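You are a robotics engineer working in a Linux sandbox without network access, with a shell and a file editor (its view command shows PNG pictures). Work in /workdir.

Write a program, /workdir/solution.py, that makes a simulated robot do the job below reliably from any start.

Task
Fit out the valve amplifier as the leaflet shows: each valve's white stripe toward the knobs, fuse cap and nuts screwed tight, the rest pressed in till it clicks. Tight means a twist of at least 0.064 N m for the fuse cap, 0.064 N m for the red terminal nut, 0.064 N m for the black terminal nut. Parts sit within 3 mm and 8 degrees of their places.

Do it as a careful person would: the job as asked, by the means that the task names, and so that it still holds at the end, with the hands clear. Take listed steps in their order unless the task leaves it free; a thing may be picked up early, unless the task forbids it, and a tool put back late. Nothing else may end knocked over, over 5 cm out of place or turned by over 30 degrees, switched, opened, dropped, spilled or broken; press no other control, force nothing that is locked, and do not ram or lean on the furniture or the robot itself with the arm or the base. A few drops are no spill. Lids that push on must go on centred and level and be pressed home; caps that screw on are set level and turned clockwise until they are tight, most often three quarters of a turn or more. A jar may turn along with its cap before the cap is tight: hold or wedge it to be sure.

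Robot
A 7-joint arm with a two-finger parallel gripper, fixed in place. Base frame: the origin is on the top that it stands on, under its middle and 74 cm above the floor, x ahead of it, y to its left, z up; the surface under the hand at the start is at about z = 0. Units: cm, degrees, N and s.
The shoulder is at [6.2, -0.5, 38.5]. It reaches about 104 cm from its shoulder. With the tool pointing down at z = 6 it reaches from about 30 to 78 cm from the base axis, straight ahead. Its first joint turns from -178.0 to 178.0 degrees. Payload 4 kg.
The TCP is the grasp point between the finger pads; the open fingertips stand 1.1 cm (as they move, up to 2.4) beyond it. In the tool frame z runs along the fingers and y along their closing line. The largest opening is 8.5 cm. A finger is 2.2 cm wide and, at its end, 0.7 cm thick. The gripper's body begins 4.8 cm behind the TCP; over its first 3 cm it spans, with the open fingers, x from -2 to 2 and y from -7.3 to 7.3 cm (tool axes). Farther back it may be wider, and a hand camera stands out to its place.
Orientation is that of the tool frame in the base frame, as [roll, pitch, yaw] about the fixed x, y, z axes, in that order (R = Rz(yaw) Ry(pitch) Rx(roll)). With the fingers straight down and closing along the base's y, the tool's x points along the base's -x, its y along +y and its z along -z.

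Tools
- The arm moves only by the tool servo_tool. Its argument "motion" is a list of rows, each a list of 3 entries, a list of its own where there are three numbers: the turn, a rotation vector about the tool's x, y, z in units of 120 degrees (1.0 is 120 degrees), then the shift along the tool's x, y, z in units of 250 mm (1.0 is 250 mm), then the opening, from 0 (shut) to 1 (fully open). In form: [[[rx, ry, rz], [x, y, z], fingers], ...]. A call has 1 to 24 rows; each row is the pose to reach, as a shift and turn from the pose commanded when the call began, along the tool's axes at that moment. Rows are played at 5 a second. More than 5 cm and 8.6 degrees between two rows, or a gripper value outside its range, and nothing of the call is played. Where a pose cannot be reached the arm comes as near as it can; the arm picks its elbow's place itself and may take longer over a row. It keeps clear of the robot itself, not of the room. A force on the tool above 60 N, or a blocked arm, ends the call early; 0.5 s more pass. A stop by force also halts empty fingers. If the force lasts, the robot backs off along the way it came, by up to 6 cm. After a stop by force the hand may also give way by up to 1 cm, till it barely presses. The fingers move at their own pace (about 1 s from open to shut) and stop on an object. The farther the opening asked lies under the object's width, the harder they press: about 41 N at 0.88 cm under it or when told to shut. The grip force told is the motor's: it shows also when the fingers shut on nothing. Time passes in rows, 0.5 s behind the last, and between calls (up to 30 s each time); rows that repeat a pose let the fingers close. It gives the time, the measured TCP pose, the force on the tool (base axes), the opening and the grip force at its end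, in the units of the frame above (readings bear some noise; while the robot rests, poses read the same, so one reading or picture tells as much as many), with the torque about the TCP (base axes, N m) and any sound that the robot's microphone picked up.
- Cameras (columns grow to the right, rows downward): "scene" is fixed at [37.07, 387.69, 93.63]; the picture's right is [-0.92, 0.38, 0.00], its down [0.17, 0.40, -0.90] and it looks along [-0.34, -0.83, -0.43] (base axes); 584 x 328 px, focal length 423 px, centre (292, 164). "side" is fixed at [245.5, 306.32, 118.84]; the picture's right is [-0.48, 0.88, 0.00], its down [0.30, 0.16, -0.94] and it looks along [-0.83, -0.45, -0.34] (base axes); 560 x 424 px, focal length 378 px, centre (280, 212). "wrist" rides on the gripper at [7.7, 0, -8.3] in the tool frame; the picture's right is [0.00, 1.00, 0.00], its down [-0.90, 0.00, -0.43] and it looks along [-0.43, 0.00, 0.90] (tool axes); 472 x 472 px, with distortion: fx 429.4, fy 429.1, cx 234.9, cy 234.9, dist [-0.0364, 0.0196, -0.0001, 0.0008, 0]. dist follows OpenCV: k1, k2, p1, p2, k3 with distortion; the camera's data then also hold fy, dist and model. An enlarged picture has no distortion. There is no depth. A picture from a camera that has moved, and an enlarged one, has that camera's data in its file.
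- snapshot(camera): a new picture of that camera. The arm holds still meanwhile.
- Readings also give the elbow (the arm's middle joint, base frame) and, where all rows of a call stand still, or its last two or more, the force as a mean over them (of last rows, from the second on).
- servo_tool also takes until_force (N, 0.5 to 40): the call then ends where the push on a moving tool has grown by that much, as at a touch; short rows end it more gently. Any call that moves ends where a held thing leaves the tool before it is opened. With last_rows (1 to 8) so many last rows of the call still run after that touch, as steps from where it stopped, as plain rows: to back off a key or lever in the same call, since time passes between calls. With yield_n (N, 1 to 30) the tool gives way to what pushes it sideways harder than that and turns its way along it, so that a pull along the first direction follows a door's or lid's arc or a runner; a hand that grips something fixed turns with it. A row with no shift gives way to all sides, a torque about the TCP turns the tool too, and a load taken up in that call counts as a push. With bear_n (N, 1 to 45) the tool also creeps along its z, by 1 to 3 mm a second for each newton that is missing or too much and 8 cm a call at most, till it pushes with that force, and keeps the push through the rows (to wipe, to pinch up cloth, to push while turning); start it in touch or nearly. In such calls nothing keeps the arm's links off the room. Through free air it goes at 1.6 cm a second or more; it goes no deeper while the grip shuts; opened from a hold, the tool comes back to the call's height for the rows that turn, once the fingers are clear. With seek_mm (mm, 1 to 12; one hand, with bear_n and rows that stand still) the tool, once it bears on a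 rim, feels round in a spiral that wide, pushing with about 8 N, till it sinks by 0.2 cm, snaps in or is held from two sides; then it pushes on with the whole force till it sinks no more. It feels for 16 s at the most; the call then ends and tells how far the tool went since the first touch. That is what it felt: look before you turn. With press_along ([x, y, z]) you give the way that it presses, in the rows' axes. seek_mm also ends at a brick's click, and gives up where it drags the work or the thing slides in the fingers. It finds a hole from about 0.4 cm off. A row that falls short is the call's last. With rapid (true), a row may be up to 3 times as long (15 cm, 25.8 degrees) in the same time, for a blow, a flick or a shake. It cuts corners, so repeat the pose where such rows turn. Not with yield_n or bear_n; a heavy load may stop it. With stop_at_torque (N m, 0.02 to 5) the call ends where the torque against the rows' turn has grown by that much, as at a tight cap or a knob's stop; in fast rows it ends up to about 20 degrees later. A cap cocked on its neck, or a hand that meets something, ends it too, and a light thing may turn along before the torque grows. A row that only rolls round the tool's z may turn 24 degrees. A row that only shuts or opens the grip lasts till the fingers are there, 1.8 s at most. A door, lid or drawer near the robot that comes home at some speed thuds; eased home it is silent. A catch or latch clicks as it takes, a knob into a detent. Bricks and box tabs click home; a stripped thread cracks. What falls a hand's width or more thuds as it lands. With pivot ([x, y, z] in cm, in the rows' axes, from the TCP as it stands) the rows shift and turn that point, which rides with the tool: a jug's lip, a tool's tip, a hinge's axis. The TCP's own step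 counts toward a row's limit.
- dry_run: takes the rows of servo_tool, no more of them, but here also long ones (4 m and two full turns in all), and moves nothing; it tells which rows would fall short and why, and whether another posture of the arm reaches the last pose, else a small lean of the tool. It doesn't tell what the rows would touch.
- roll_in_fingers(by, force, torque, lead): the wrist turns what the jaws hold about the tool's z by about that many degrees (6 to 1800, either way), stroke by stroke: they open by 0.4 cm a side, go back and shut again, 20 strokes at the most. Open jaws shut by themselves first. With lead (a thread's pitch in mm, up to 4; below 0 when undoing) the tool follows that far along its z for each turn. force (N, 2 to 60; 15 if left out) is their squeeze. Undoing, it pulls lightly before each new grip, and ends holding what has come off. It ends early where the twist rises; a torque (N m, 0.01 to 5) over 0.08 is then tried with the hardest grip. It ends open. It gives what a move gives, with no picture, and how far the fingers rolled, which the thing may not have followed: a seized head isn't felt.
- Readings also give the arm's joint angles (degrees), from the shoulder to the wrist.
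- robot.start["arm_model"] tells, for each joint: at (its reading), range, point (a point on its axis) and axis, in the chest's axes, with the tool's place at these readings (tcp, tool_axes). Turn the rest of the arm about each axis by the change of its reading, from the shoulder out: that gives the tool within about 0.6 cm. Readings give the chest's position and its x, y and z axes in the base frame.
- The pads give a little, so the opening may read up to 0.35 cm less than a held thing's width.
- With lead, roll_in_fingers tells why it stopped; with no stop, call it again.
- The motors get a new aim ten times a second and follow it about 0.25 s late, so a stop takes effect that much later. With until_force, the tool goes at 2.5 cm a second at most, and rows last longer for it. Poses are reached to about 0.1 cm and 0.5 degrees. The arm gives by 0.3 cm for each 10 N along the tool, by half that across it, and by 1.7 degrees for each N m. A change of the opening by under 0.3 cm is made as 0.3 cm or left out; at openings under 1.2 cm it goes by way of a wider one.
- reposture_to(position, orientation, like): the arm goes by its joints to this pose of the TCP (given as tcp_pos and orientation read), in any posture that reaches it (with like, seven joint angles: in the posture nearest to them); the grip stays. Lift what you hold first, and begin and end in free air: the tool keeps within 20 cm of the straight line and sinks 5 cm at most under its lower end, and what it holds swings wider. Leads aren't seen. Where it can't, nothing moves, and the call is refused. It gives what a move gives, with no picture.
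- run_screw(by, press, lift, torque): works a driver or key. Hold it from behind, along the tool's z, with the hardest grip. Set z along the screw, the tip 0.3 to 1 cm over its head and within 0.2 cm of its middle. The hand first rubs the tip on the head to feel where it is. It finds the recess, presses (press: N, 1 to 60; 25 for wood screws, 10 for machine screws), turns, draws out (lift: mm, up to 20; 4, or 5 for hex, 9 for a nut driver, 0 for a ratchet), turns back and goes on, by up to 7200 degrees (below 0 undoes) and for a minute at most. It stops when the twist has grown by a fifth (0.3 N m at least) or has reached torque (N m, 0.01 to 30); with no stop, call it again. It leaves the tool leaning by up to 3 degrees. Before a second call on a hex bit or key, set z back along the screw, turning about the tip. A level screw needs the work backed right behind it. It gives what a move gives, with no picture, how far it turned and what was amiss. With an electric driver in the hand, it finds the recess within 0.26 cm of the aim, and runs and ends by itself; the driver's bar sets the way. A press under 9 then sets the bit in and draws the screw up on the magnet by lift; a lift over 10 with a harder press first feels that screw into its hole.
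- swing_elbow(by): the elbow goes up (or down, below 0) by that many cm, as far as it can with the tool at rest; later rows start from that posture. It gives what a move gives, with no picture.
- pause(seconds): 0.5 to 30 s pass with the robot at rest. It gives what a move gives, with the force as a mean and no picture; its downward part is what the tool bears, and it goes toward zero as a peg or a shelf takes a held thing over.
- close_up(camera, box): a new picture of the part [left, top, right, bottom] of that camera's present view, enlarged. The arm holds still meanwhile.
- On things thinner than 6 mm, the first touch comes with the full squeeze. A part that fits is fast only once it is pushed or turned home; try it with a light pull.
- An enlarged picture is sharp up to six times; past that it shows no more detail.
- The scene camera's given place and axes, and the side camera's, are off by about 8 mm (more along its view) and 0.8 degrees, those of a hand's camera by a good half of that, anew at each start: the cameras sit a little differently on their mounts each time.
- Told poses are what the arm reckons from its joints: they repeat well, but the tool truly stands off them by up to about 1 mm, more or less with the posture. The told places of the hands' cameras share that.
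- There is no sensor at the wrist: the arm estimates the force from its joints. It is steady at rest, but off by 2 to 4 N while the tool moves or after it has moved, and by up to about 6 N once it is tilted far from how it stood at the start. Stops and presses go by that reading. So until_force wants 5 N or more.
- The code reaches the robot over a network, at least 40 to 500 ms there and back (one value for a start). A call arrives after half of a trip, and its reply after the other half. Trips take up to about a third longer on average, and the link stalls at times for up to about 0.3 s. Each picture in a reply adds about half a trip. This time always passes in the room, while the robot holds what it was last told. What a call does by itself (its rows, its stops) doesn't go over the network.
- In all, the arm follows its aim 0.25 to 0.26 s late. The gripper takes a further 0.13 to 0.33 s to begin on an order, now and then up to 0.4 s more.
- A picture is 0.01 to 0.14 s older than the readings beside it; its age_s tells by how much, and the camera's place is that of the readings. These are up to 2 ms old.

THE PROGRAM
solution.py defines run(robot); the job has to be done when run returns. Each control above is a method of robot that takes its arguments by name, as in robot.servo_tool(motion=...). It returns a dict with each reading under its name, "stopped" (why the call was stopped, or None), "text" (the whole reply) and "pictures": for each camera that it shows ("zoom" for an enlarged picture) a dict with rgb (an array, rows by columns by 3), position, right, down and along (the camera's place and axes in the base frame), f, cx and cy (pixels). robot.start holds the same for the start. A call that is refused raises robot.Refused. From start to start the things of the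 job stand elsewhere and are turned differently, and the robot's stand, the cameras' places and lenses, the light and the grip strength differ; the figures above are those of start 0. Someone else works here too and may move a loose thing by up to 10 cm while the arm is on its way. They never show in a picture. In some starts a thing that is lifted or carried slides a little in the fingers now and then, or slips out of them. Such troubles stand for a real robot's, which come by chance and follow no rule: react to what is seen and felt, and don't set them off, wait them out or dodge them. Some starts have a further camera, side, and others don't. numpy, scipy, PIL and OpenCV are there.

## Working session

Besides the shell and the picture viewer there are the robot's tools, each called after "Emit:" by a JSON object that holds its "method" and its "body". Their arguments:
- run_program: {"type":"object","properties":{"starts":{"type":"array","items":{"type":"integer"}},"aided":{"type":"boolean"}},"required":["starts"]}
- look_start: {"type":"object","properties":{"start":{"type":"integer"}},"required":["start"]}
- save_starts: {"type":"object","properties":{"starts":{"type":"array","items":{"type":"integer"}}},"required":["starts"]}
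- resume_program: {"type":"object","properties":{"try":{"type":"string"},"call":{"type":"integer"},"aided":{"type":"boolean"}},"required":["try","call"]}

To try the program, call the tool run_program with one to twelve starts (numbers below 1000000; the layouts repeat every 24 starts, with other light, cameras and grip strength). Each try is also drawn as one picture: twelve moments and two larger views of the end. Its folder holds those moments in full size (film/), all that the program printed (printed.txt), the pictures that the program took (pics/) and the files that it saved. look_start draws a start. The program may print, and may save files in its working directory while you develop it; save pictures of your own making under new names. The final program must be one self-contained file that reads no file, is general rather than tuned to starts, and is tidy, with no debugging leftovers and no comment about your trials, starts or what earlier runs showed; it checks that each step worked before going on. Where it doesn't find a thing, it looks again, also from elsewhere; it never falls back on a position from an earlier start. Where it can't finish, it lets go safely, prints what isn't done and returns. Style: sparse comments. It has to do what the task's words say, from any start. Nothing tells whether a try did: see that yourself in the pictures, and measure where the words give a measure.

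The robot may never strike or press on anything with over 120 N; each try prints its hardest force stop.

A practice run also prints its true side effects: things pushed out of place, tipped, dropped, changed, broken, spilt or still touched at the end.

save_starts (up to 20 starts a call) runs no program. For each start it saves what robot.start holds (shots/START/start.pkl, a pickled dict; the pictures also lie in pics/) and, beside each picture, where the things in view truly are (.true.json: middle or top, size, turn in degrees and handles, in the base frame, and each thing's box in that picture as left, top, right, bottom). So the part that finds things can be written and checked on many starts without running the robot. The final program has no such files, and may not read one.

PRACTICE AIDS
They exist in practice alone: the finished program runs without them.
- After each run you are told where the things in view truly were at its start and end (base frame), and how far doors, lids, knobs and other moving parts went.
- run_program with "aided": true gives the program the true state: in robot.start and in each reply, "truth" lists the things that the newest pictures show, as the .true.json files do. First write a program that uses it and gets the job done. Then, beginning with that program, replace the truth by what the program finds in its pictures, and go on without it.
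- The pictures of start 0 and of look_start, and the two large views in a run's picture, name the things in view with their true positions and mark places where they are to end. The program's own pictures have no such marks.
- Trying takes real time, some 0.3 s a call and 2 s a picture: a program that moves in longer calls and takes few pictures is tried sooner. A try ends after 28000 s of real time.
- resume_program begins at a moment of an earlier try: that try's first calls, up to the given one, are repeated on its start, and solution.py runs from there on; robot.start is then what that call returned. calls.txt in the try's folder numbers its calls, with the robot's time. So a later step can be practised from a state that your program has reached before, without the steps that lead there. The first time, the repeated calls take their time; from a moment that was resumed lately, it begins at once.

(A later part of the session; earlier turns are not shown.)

```bash
cd /workdir && cat src/50_world.py src/60_find.py src/62_look.py
```

```text
# ---------------------------------------------------------------- the bench

CELL = .4


class Clutter:
    """Low things on the bench that are no parts, as a map of cells."""
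    HEIGHT = 1.7

    def __init__(self, cells):
        self.cells, self.taken = cells, np.zeros(cells.shape[:2], bool)
        self.origin, self.axes = cells[0, 0], np.array([cells[1, 0], cells[0, 1]]) - cells[0, 0]
        self.mark(self.taken, self.taken)

    def mark(self, where, taken):
        self.taken = cv2.morphologyEx(np.uint8(np.where(where, taken, self.taken)), cv2.MORPH_OPEN, np.ones((2, 2))) > 0
        self.gap = np.minimum(distance_transform_edt(~self.taken) - distance_transform_edt(self.taken), 40) * CELL - CELL / 2

    def distance(self, P):
        at = (P - self.origin) @ self.axes.T / CELL ** 2
        aside = map_coordinates(self.gap, np.moveaxis(at, -1, 0), order=1, mode="nearest")
        above = P[..., 2] - self.HEIGHT
        return np.minimum(np.maximum(aside, above), 0) + np.hypot(np.maximum(aside, 0), np.maximum(above, 0))


class World:
    """What is known to stand on the bench. Till the amplifier is found, all of it counts as tall.

    tumbled holds the kinds of part that may lie any way up, fallen the kind and place of one not yet found again.
    """

    def __init__(self):
        self.amp = self.leaflet = self.holder = self.clutter = self.wood = self.cells = self.open_bench = None
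        self.walls, self.parts, self.explored = Body([Block((14, -100, 0), (100, 100, 24))]), [], False
        self.tumbled, self.fallen = set(), None

    def furnish(self, amp):
        self.amp, self.leaflet = Body(CHASSIS, amp), Body(LEAFLET, amp @ frame((0, 27.35, 0)))
        self.fence(42, 37)

    def fence(self, right, back):
        """The walls, and the end of the bench where other work lies."""
        amp = self.amp.pose
        self.walls = Body([Block((right, -150, 0), (right + 20, 150, 200)), Block((-150, back, 0), (150, back + 20, 200)),
                           Block((-150, -50, 0), (-62, back, 28))], amp)
        self.cells = apply(amp, lattice(np.arange(-58, 50, CELL), np.arange(-40, 45, CELL))) * [1, 1, 0]
        self.open_bench = (self.fixed(self.cells + .3 * EZ) > .3) & (STAND.distance(self.cells + 8.5 * EZ) > -1)
        self.clutter = Clutter(self.cells)

    def bodies(self, loose=True):
        fixed = [b for b in (STAND, self.walls, self.amp, self.leaflet, self.holder) if b]
        return fixed + [p for p in self.parts if loose or p.seat]

    def distance(self, P, reach, skip=None, floor=True):
        d = np.minimum(P[..., 2] - (0 if self.explored else 11) if floor else np.full(P.shape[:-1], np.inf), reach)
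        low, high = np.array([(P[..., k].min(initial=999), P[..., k].max(initial=-999)) for k in range(3)]).T
        for body in self.bodies():
            middle = apply(body.pose, body.centre)
            if body is not skip and norm(np.clip(middle, low, high) - middle) < norm(body.extent) + reach:
                d = np.minimum(d, body.distance(P, reach))
        return d

    def fixed(self, P):
        return np.min([b.distance(P) for b in self.bodies(loose=False) if b is not self.holder], 0)

    def levels(self, P):
        """The height of the top that a thing would rest on at each of the places."""
        tops = ((self.amp, DECK), (self.holder, 1.6))
        return sum(z * (body.distance(P * [1, 1, 0] + EZ / 2) < 0) for body, z in tops if body)

    def room(self, P, margins, skip=None):
        return (self.distance(P, np.max(margins) + 2, skip) - margins).min(-1)

    def at(self, x, y, z=0.):
        return apply(self.amp.pose, (x, y, z))


def slanted(slant, headings):
    """Unit vectors that lean from straight up toward the headings."""
    return np.atleast_2d(rot(EZ, headings) @ rot(EY, slant) @ EZ)


def from_above(slant=15):
    ways = np.vstack([EZ, slanted(slant, np.arange(0, 360, 60)), slanted(2 * slant, np.arange(0, 360, 45))])
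    return ways, angle(ways, EZ) / 12


def spot_amplifier(view):
    """The likeliest poses of the amplifier, by the pattern of light and dark on its top."""
    P = lattice(np.arange(-19, 19.1, .5), np.arange(-12, 12.1, .5), DECK - .1)
    pattern = np.full(P.shape[:2], .4, np.float32)
    for solid, shade in zip(CHASSIS, [.65] + [.3] * 2 + [.85] * 5 + [.45] * 2 + [.15]):
        pattern[solid.distance(P + .15 * EZ * (solid is not CHASSIS[0])) < 0] = shade
    pattern = cv2.GaussianBlur(pattern, (0, 0), 1)
    P = lattice(np.arange(-50, 50, .5), np.arange(-50, 50, .5), 6.5)
    blue, middle, found = view.blurred(2)[..., 2], view.onto(view.middle, 0), []
    for yaw in range(0, 360, 3):
        T = frame(middle, rot(EZ, yaw))
        uv = view.project(apply(T, P))
        flat = np.where(view.holds(uv), view.sample(blue, uv), np.median(blue))
        match = cv2.matchTemplate(flat + np.float32(np.indices(flat.shape).sum(0) % 2 * 6), pattern, cv2.TM_CCOEFF_NORMED)
        _, best, _, (x, y) = cv2.minMaxLoc(match)
        found.append((best, T @ frame(P[y + 24, x + 38] * [1, 1, 0])))
    return [T for _, T in sorted(found, key=lambda f: -f[0])[:4]]


def socket_marks(view, amp, reach):
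    """The middles of the free sockets, in the amplifier's frame and as their holes show in the picture."""
    marks = []
    for holes in HOLES.reshape(-1, 4, 3):
        P = apply(amp, holes)
        uv, px = view.project(P), view.scale(P[0])
        if view.holds(uv, (reach + .5) * px).all() and not hidden(P, view.eye, [view.hand()]).any():
            grey = np.log(np.float32(view.rgb).mean(-1) + 10)
            dark = cv2.GaussianBlur(grey, (0, 0), .4 * px) - cv2.GaussianBlur(grey, (0, 0), .13 * px)
            shift = np.zeros(2)
            for span in (reach * px, .1 * px):
                shifts = shift + lattice(*[np.linspace(-span, span, 31)] * 2)[..., :2].reshape(-1, 2)
                depth = view.sample(dark, uv + shifts[:, None])
                best = (depth.mean(1) + depth.min(1)).argmax() if span > .1 * px else depth.mean(1).argmax()
                shift = shifts[best]
            if depth[best].min() > .08:
                marks.append((holes.mean(0), view.project(P.mean(0)) + shift))
    return marks


def find_amplifier(drive):
    """Its pose, and the view that shows it."""
    for x, y in ((33, 3), (45, 22), (40, -15), (55, 0), (22, 32)):
        drive.aim(np.array([x, y, 6.]), 55, *from_above())
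        view = drive.picture()
        for pose in spot_amplifier(view):
            pose, share = fit_edges(CHASSIS, pose, [view], pose, [2, 2, .01, .01, .01, 4], 1.2, step=.4)
            if share > .4 and len(socket_marks(view, pose, .4)) >= 2:
                return pose, view
    raise Trouble("the amplifier isn't in sight")


def fit_mount(amp, mount, views, reach):
    """How the camera sits on its mount, and the amplifier's pose, that agree best with the sockets in the views."""
    shots = [(view, *map(np.array, zip(*marks))) for view in views if (marks := socket_marks(view, amp, reach))]

    def posed(x):
        return amp @ twist([*x[6:9], 0, 0, x[9]])

    def misses(x):
        out = [x[:6] / [.4, .4, .7, .5, .5, .5], x[6:10] / 2, [posed(x)[2, 3] / .04], x[10:] / .04]
        for (view, P, uv), sag in zip(shots, x[10:].reshape(-1, 3)):
            W = apply(posed(x), P) + sag
            out.append((view.project(W, view.told @ twist(x[:6])) - uv).ravel() / view.scale(W[0]) / .015)
        return np.hstack(out)

    x = least_squares(misses, np.r_[mount, np.zeros(4 + 3 * len(shots))], loss="soft_l1", f_scale=2).x
    return posed(x), x[:6], len(shots)


def calibrate(drive, views):
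    amp = drive.world.amp
    for x, distance, slant, way in ((0, 30, 0, 0), (-3, 28, 30, 200), (0, 22, 20, 70), (6, 20, 8, 180),
                                    (-3, 18, 5, 0), (-5, 21, 25, 250), (-7, 19, 25, 180)):
        amp.pose, drive.mount[:], _ = fit_mount(amp.pose, drive.mount, views, 1.5 if len(views) < 4 else .6)
        ways = slanted(slant, way + heading(amp.pose[:3, 0]) + np.array([0, 30, -30, 60, -60]))
        with suppress(Trouble):
            drive.aim(drive.world.at(x, -.4, 7), distance, ways, np.arange(5) * .2, rolled=True)
            views.append(drive.picture())
    for reach in (.6, .3):
        amp.pose, drive.mount[:], used = fit_mount(amp.pose, drive.mount, views, reach)
    if used < 4:
        raise Trouble("the sockets aren't in sight")


def survey(drive, slant=0):
    """Pictures of the whole bench: from above, or aslant, which shows upright parts best."""
    if slant:
        places = [(-34, 12, 44), (-38, 0, 40), (-28, -16, 42), (30, 18, 42), (28, -6, 40)]
        ways = slanted(slant, np.arange(0, 360, 30))
        costs = angle(ways, -drive.world.amp.pose[:3, 1]) / 60
    else:
        places = [(4, 12, 42), (28, 22, 40), (32, 4, 36), (31, -17, 36), (12, -9, 36), (-8, -18, 38), (-27, -23, 40),
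                  (-46, -16, 40), (-27, -2, 38), (-49, 4, 38), (-45, 23, 40), (-26, 23, 40), (-12, 13, 32)]
        ways, costs = from_above()
    views = []
    for x, y, distance in places:
        with suppress(Trouble):
            drive.aim(drive.world.at(x, y, 2), distance - 2, ways, costs)
            views.append(drive.picture())
    return views
# ---------------------------------------------------------------- finding the parts

def wood_shade(views, world):
    P = apply(world.amp.pose, lattice(np.arange(-50, 40.), np.arange(-30, 34.)).reshape(-1, 3))
    seen = []
    for view in views:
        view.shut_out(world.bodies())
        row, column, shows = view.read(P)
        seen.append(view.shades()[row[shows], column[shows]])
    return np.median(np.vstack(seen), 0)


def rating(views, P):
    """The evidence for each colour at the points, as a mean over the views that show them, and how many do."""
    total, count = np.zeros(P.shape[:-1] + (len(COLOURS),)), np.zeros(P.shape[:-1])
    for view in views:
        row, column, shows = view.read(P)
        total[shows] += view.evidence[row[shows], column[shows]]
        count += shows
    return total / np.maximum(count, 1)[..., None], count


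def likeness(skin, poses, views):
    """How well the colours of a skin show at each of the poses, from -1 to 1."""
    total, weight = np.zeros(len(poses)), np.full(len(poses), skin.weights.sum() / 30)
    middles = apply(poses, skin.middle)
    for view in views:
        near = view.holds(view.project(middles), -2 * view.scale(middles)[:, None])
        if near.any():
            W = apply(poses[near], skin.points)
            N, back = skin.normals @ np.swapaxes(poses[near, :3, :3], 1, 2), unit(view.eye - W)
            facing = (N * back).sum(-1)
            row, column, shows = view.read(W)
            w = skin.weights * np.maximum(facing - .3, 0) * shows
            if skin.shiny:
                w *= np.where(2 * facing * N[..., 2] < back[..., 2], .03, 1)
            total[near] += (w * view.evidence[row, column, skin.paint]).sum(1)
            weight[near] += w.sum(1)
    return total / weight


def climb(skin, pose, views, step, swing):
    """Shifts and turns pose on the bench till the skin shows best; swing is degrees for each cm of step."""
    moves = np.array([twist([x, y, 0, 0, 0, 0]) for x in (0, -1, 1) for y in (0, -1, 1)])
    while step > .1:
        pivot = frame(apply(pose, skin.middle))
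        spins = turn(EZ, step * swing * np.array([0, -1, 1] if swing else [0]))
        tries = (pivot @ frame(step * moves[:, None, :3, 3]) @ spins @ inv(pivot) @ pose).reshape(-1, 4, 4)
        scores = likeness(skin, tries, views)
        best = scores.argmax()
        if scores[best] < scores[0] + .003:
            step /= 2
        pose = tries[best]
    return pose, scores[best]


def candidates(kind, tilt, cells, views, world):
    """Likely poses of a part that stands (tilt 0 or 180) or lies (90) on one of the cells."""
    rest = kind.rest(tilt)
    colours = [kind.solids[0].colour] if tilt == 90 else kind.colours
    key = apply(rest, kind.solids[0].centre if tilt == 90 else EZ * kind.height * (.15 if tilt else .85))
    cells = cells[::2, ::2] if kind.radius > 1.4 else cells
    cells = cells[rating(views, cells + EZ * key[2])[0][..., [COLOURS.index(c) for c in colours]].max(-1) > .1]
    spins = np.arange(0, 360, 20) if tilt == 90 else np.arange(0, 1 if kind.round else 90, 15)
    poses = (frame(cells)[:, None] @ turn(EZ, spins) @ rest).reshape(-1, 4, 4)
    if len(poses):
        poses = poses[world.fixed(apply(poses, np.outer([.2, .5, .8], EZ * kind.height))).min(1) > .3 * kind.radius]
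    scores = np.hstack([likeness(kind.skin, some, views) for some in np.array_split(poses, len(poses) // 1500 + 1)])
    found = []
    while len(found) < 6 and len(poses) and scores.max() > -.1:
        pose = poses[scores.argmax()]
        found.append(Part(kind, *climb(kind.skin, pose, views, .5, 12 * (len(spins) > 1))))
        scores[norm(apply(poses, kind.solids[0].centre) - apply(pose, kind.solids[0].centre)) < 1.6 * kind.radius] = -1
    return [p for p in found if world.fixed(apply(p.pose, kind.hull)).min() > -.8]


def explain(views, body):
    for view in views:
        for s in body.solids:
            view.evidence[view.silhouette(apply(body.pose, s.hull(.8)), .12 * view.scale(body.pose[:3, 3]))] = -.01


def detect(views, seen, world, known):
    """The parts on the cells seen. The one that explains the most goes first and hides its pixels from the rest."""
    def judge(part):
        part.score = likeness(part.kind.skin, part.pose[None], views)[0] + .2 * (part in known) + .2 * part.checked

    def places(kind):
        bench = np.where((seen & world.open_bench)[..., None], world.cells, -1000)
        if kind not in world.tumbled:
            return [] if kind is FUSE else product((0, 90) if kind.round and kind.height > 4 else (0,), [bench])
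        levels = world.levels(world.cells)[..., None]
        tops = np.where(seen[..., None] & (levels > 0), world.cells + levels * EZ, -1000)
        return product((90,) if kind is FUSE else (0, 90) if kind.keyed else (0, 90, 180) if kind.round else (0,), [bench, tops])

    parts = []
    for tall in (True, False):
        found = [part for kind in KINDS if (kind.height > 4) == tall
                 for tilt, cells in places(kind) for part in candidates(kind, tilt, cells, views, world)]
        found += [p for p in known if (p.kind.height > 4) == tall]
        for p in found:
            judge(p)
        while found := [p for p in found if p.score > .3]:
            best = max(found, key=lambda p: p.score * p.kind.skin.area ** .25)
            parts.append(best)
            explain(views, best)
            found = [p for p in found if p is not best and best.distance(apply(p.pose, p.kind.hull)).min() > -.5]
            for p in found:
                if norm(p.middle - best.middle) < 20:
                    judge(p)
    return parts


def find_fixtures(world, views):
    """Places the walls, the leaflet and the valve holder, which stand round the amplifier."""
    amp = world.amp.pose
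    ends = []
    for strip in (lattice(np.arange(-15, 30.), np.arange(30, 70, .5))[..., [1, 0, 2]],
                  lattice(np.arange(-50, -25.), np.arange(25, 65, .5))):
        rates, count = rating(views, apply(amp, strip))
        wooden = np.where(count > 0, rates[..., -1], -.2).mean(1)
        ends.append(strip[np.cumsum(wooden).argmax(), 0])
    world.fence(ends[0][0], ends[1][1])
    pose = world.leaflet.pose
    tries = [fit_edges(LEAFLET[:1], pose @ frame((x, y, 0)), views, pose, [1.5, 1.5, .01, .01, .01, 3], .8, step=.7)
             for x in (0, -2, 2) for y in (0, -1.5)]
    world.leaflet.pose = max(tries, key=lambda t: t[1])[0]


def find_holder(world, views):
    """Finds the holder by its pits, which are dark spots in wood."""
    dark, count = np.zeros((2, *world.open_bench.shape))
    for view in views:
        grey, px = view.shades()[..., 0], view.f / view.eye[2]
        row, column, shows = view.read(world.cells + 1.6 * EZ)
        dark += shows * (cv2.GaussianBlur(grey, (0, 0), 1.5 * px) - cv2.GaussianBlur(grey, (0, 0), .4 * px))[row, column]
        count += shows
    wooden = cv2.blur(np.float32(rating(views, world.cells + 1.6 * EZ)[0][..., -1] > 0), (11, 11))
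    dark = np.sqrt(np.maximum(dark, 0) / np.maximum(count, 1)) * world.open_bench * (wooden > .5)
    best = 0, None
    for yaw in range(-60, 61, 3):
        shifts = np.int32((PITS @ rot(EZ, yaw).T / CELL).round())
        score = sum(np.roll(dark, (-y, -x), (0, 1)) for x, y, _ in shifts)
        if score.max() > best[0]:
            best = score.max(), frame(world.cells.reshape(-1, 3)[score.argmax()], world.amp.pose[:3, :3] @ rot(EZ, yaw))
    if best[0] > 1.2:
        pose, share = fit_edges(HOLDER, best[1], views, best[1], [.6, .6, .003, .01, .01, 3], .6, world.parts, .4)
        if share > .25:
            world.holder = Body(HOLDER, pose)
            if FUSE not in world.tumbled and not any(p.kind is FUSE for p in world.parts):
                world.parts.append(Part(FUSE, pose @ frame(FUSE_PIT), 1))


def rate(world, views):
    for view in views:
        view.shut_out([body for body in world.bodies(loose=False) if body is not world.holder])
        view.weigh(world.wood)
    explain(views, Body(CHASSIS[1:], world.amp.pose))
    if world.holder:
        explain(views, Body(HOLDER[1:], world.holder.pose))


def rescan(world, views, middle, radius):
    """Brings the loose parts and the clutter round middle up to date."""
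    rate(world, views)
    known = [p for p in world.parts if not p.seat and (p.kind is not FUSE or p.lying) and norm((p.middle - middle)[:2]) < radius
             and rating(views, p.middle[None] + EZ * p.kind.radius)[1][0]]
    world.parts = [p for p in world.parts if p not in known]
    for part in world.parts:
        explain(views, part)
    seen = (rating(views, world.cells + EZ)[1] > 0) & (norm(world.cells - middle * [1, 1, 0]) < radius + 5)
    found = detect(views, seen, world, known)
    world.parts += [f for f in found if all(p.distance(f.middle[None])[0] > .3 for p in world.parts)]
    world.clutter.mark(seen & world.open_bench, rating(views, world.cells + .8 * EZ)[0][..., -1] < -.3)
# ---------------------------------------------------------------- close looks

def refit(world, part, views, shift, lift, tip):
    """Fits the part's edges; it may shift along the bench, lift from it and tip by about so much."""
    loose = [shift, shift, lift, tip, tip, .01 if part.kind.round and not part.lying else 12 * shift]
    others = [b for b in world.bodies() if b is not part and b is not world.walls and b.distance(part.middle[None], 15) < 15]
    others = [b for b in others if not isinstance(b, Part) or norm(b.middle - part.middle) > 1]
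    pivot, step = frame(part.middle), np.clip(part.kind.radius / 8, .08, .25)
    part.pose, share = fit_edges(part.solids, part.pose, views, pivot, loose, min(shift, .6 * part.kind.radius), others, step)
    return share


def measure(world, part, views):
    """Fits the part freely and then, if it seems to rest on a level top, as resting there."""
    kind = part.kind
    share = refit(world, part, views, .5, .5, 3 if kind.height > 4 and kind.round or kind in world.tumbled else .01)
    rest = Part(kind, part.levelled())
    level = min((0, .4, 1.6, DECK) if kind.keyed and not part.lying else (0, 1.6, DECK), key=lambda z: abs(z - rest.bottom))
    if abs(level - rest.bottom) < .3 and norm(rotvec(rest.pose[:3, :3].T @ part.pose[:3, :3])) < (3 if kind.height > 4 else 8):
        part.pose = raised(rest.pose, level - rest.bottom)
        share = refit(world, part, views, .15, .02, .5 if kind.keyed and part.lying else .01)
    return share


def look_at(drive, point, along=None):
    """Views of a place from above and aslant, the second along a line if one is given."""
    ways = slanted(50, np.arange(0, 360, 15))
    costs = 0 if along is None else (90 - np.abs(angle(ways * [1, 1, 0], along) - 90)) / 8
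    ways, costs = np.vstack([ways, unit(ways + .45 * EZ)]), np.r_[costs + np.zeros(24), costs + np.full(24, 2)]
    views = []
    for options in (from_above(), (ways, costs)):
        with suppress(Trouble):
            drive.aim(point, 24, *options)
            views.append(drive.picture(point, 19))
    if not views:
        raise Trouble("no place to look from")
    rescan(drive.world, views, point, 5)
    return views


def hollowness(kind, pose, view):
    """Over 1 if the end that is the part's bottom in that pose shows a dark hollow."""
    ring = circle(1, 0, 24)
    ring = ring * kind.radius if kind.round else ring / np.abs(ring).max(1)[:, None] * kind.solids[0].half[0]
    grey = np.log(view.blurred(.8)[..., 1] + 6)
    hollow, rim = (view.sample(grey, view.project(apply(pose, ring * share))) for share in kind.mouth[:2])
    return (np.median(rim) - np.percentile(hollow, 35)) / kind.mouth[2]


def find_mouth(drive, part, views):
    """Looks for the open end of a part, from more sides if need be, and makes that its bottom."""
    middle = frame(EZ * part.kind.height / 2)
    turns = [turn(EY, 0), turn(EY, 180)] + [turn(axis, a) for axis in (EX, EY) for a in (90, -90) if not part.kind.round]
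    poses = [part.pose @ middle @ T @ inv(middle) for T in turns]
    ways = np.vstack([slanted(slant, np.arange(0, 360, 15)) for slant in (35, 55)])
    for looks_left in (3, 2, 1, 0):
        facing = [[v for v in views if unit(v.eye - T[:3, 3]) @ T[:3, 2] < -.35] for T in poses]
        depths = [np.mean([hollowness(part.kind, T, v) for v in some] or [0]) for T, some in zip(poses, facing)]
        unseen = [T for T, some in zip(poses, facing) if not some]
        note_mouth(part, depths, len(unseen))
        if max(depths) > 1 or len(unseen) < 2 or not looks_left:
            break
        with suppress(Trouble):
            drive.aim(part.middle, 24, ways, -4 * sum(np.clip(-ways @ T[:3, 2], .3, .55) / .25 for T in unseen))
            views.append(drive.picture(part.middle, 19))
    part.pose = unseen[0] if max(depths) <= 1 and unseen else poses[np.argmax(depths)]


def stripe_angle(part, view):
    """Where round its axis a valve's stripe shows, as a turn from where it is thought to be."""
    turns = np.arange(-180, 180.)
    out = rot(EZ, turns) @ -EY
    P = apply(part.pose, out[:, None] * (part.solids[0].r[0] + .02) + np.outer(np.linspace(1.5, 3.2, 9), EZ))
    white = np.median(np.log(view.sample(np.float32(view.rgb), view.project(P))[..., :2].min(-1) + 10), 1)
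    facing = angle(out, apply(inv(part.pose), view.eye) * [1, 1, 0])
    core = np.mean([np.roll(white, k) for k in range(-3, 4)], 0)
    rise = np.where(facing < 62, core - np.maximum(np.roll(core, 13), np.roll(core, -13)), 0)
    if rise.max() > .3:
        near = (rise.argmax() + np.arange(-13, 14)) % 360
        weights = np.clip(white[near] - (core[near[13]] - .6 * rise.max()), 0, .3 * rise.max())
        return turns[near[13]] + np.average(np.arange(-13, 14), weights=weights), facing[near[13]]


def find_stripe(drive, part, views):
    """Walks round an upright valve till its stripe shows from the front, and turns its frame to match."""
    base, headings = apply(part.pose, 2.4 * EZ), np.arange(0, 360, 15)
    view, seen, hint = views[-1], [], None
    for _ in range(6):
        seen.append(heading(view.eye - base))
        copy = Part(part.kind, part.pose)
        refit(drive.world, copy, [view], .1, .05, .01)
        if found := stripe_angle(copy, view):
            part.pose = part.pose @ turn(EZ, found[0])
            if found[1] < (25 if hint is None else 45):
                part.keyed = True
                return
            hint = heading(-part.pose[:3, 1])
        if hint is None:
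            costs = -np.minimum(np.abs(wrap(headings[:, None] - seen)).min(1), 110) / 15
        else:
            costs = np.abs(wrap(headings - hint)) / 8
        ways = np.vstack([slanted(55, headings), slanted(40, headings)])
        others = [p for p in drive.world.parts if p is not part]
        costs = np.r_[costs, costs + 1.5] + [20 * hidden(base[None], base + 22 * way, others)[0] for way in ways]
        try:
            drive.aim(base, 22, ways, costs)
        except Trouble:
            return
        view = drive.picture(part.middle, part.kind.height + 2)


def likeliest(world, part, views, any_way_up):
    """The best fit among the parts and poses that look much the same from afar, and the share of its edges met."""
    rivals = []
    for kind in filter(None, (part.kind, LOOKALIKES.get(part.kind))):
        poses = [part.pose]
        if any_way_up and (kind.height < 3 or not kind.round):
            foot = frame(part.middle * [1, 1, 0] + EZ * world.levels(part.middle[None]))
            yaws = np.arange(0, 180, 30) if kind.round else heading(part.pose[:3, 2 * part.lying]) + np.array([0, 90])
            poses += [foot @ turn(EZ, yaw) @ kind.rest(tilt) for tilt, yaw in [(0, yaws[0]), *product([90], yaws)]]
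        rivals += [Part(kind, T @ turn(EZ, spin), part.score) for T in poses for spin in ((0,) if kind.round else (0, 90))]
    shares = [measure(world, rival, views) for rival in rivals]
    return rivals[np.argmax(shares)], max(shares)


def examine(drive, guess, kind):
    """Looks closely where a part of that kind is thought to be and gives what is there, or None."""
    world, tumbled = drive.world, bool({kind, LOOKALIKES.get(kind)} & drive.world.tumbled)
    views = look_at(drive, guess.middle, guess.pose[:3, 2] if kind.mouth and guess.lying else None)
    near = [p for p in world.parts if not p.seat and p.kind in (kind, LOOKALIKES.get(kind)) and norm(p.middle - guess.middle) < 3]
    part = min(near, key=lambda p: norm(p.middle - guess.middle), default=guess)
    if near:
        world.parts.remove(part)
    elif any(p.distance(guess.middle[None])[0] < 0 for p in world.parts):
        return None
    part, share = likeliest(world, part, views, tumbled)
    if share < (.3 if near else .55):
        return None
    world.parts.append(part)
    if kind is SHIELD or kind.mouth and tumbled:
        find_mouth(drive, part, views)
        part.pose = likeliest(world, part, views, False)[0].pose
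    part.checked = True
    if kind.keyed and part.tilt < 10:
        find_stripe(drive, part, views)
    return part


def follow_amplifier(drive):
    """Finds the amplifier again, with all that is fitted to it."""
    world, pose = drive.world, drive.world.amp.pose
    for distance, reach in ((50, 1.2), (30, .5)):
        drive.aim(apply(pose, DECK * EZ), distance, *from_above())
        view = drive.picture()
        pose, share = max((fit_edges(CHASSIS, seed, [view], seed, np.multiply([2, 2, .001, .01, .01, 4], reach), reach, step=.4)
                           for seed in [pose, *spot_amplifier(view)]), key=lambda found: found[1])
    if share > .25:
        for part in world.parts:
            if part.seat:
                part.pose = pose @ inv(world.amp.pose) @ part.pose
        world.amp.pose = pose


def sight_amplifier(drive):
    """The amplifier's pose as it shows from here, which takes in the arm's error in this posture."""
    world, view = drive.world, drive.picture()
    others = [p for p in world.parts if p.seat] + [STAND, drive.held]
    pivot = frame(drive.held.middle * [1, 1, 0] + DECK * EZ)
    pose, share = fit_edges(CHASSIS, world.amp.pose, [view], pivot, [.1, .1, .03, .01, .01, .1], .3, others)
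    if share < .25:
        raise Shifted("the amplifier isn't where it was")
    return pose
```

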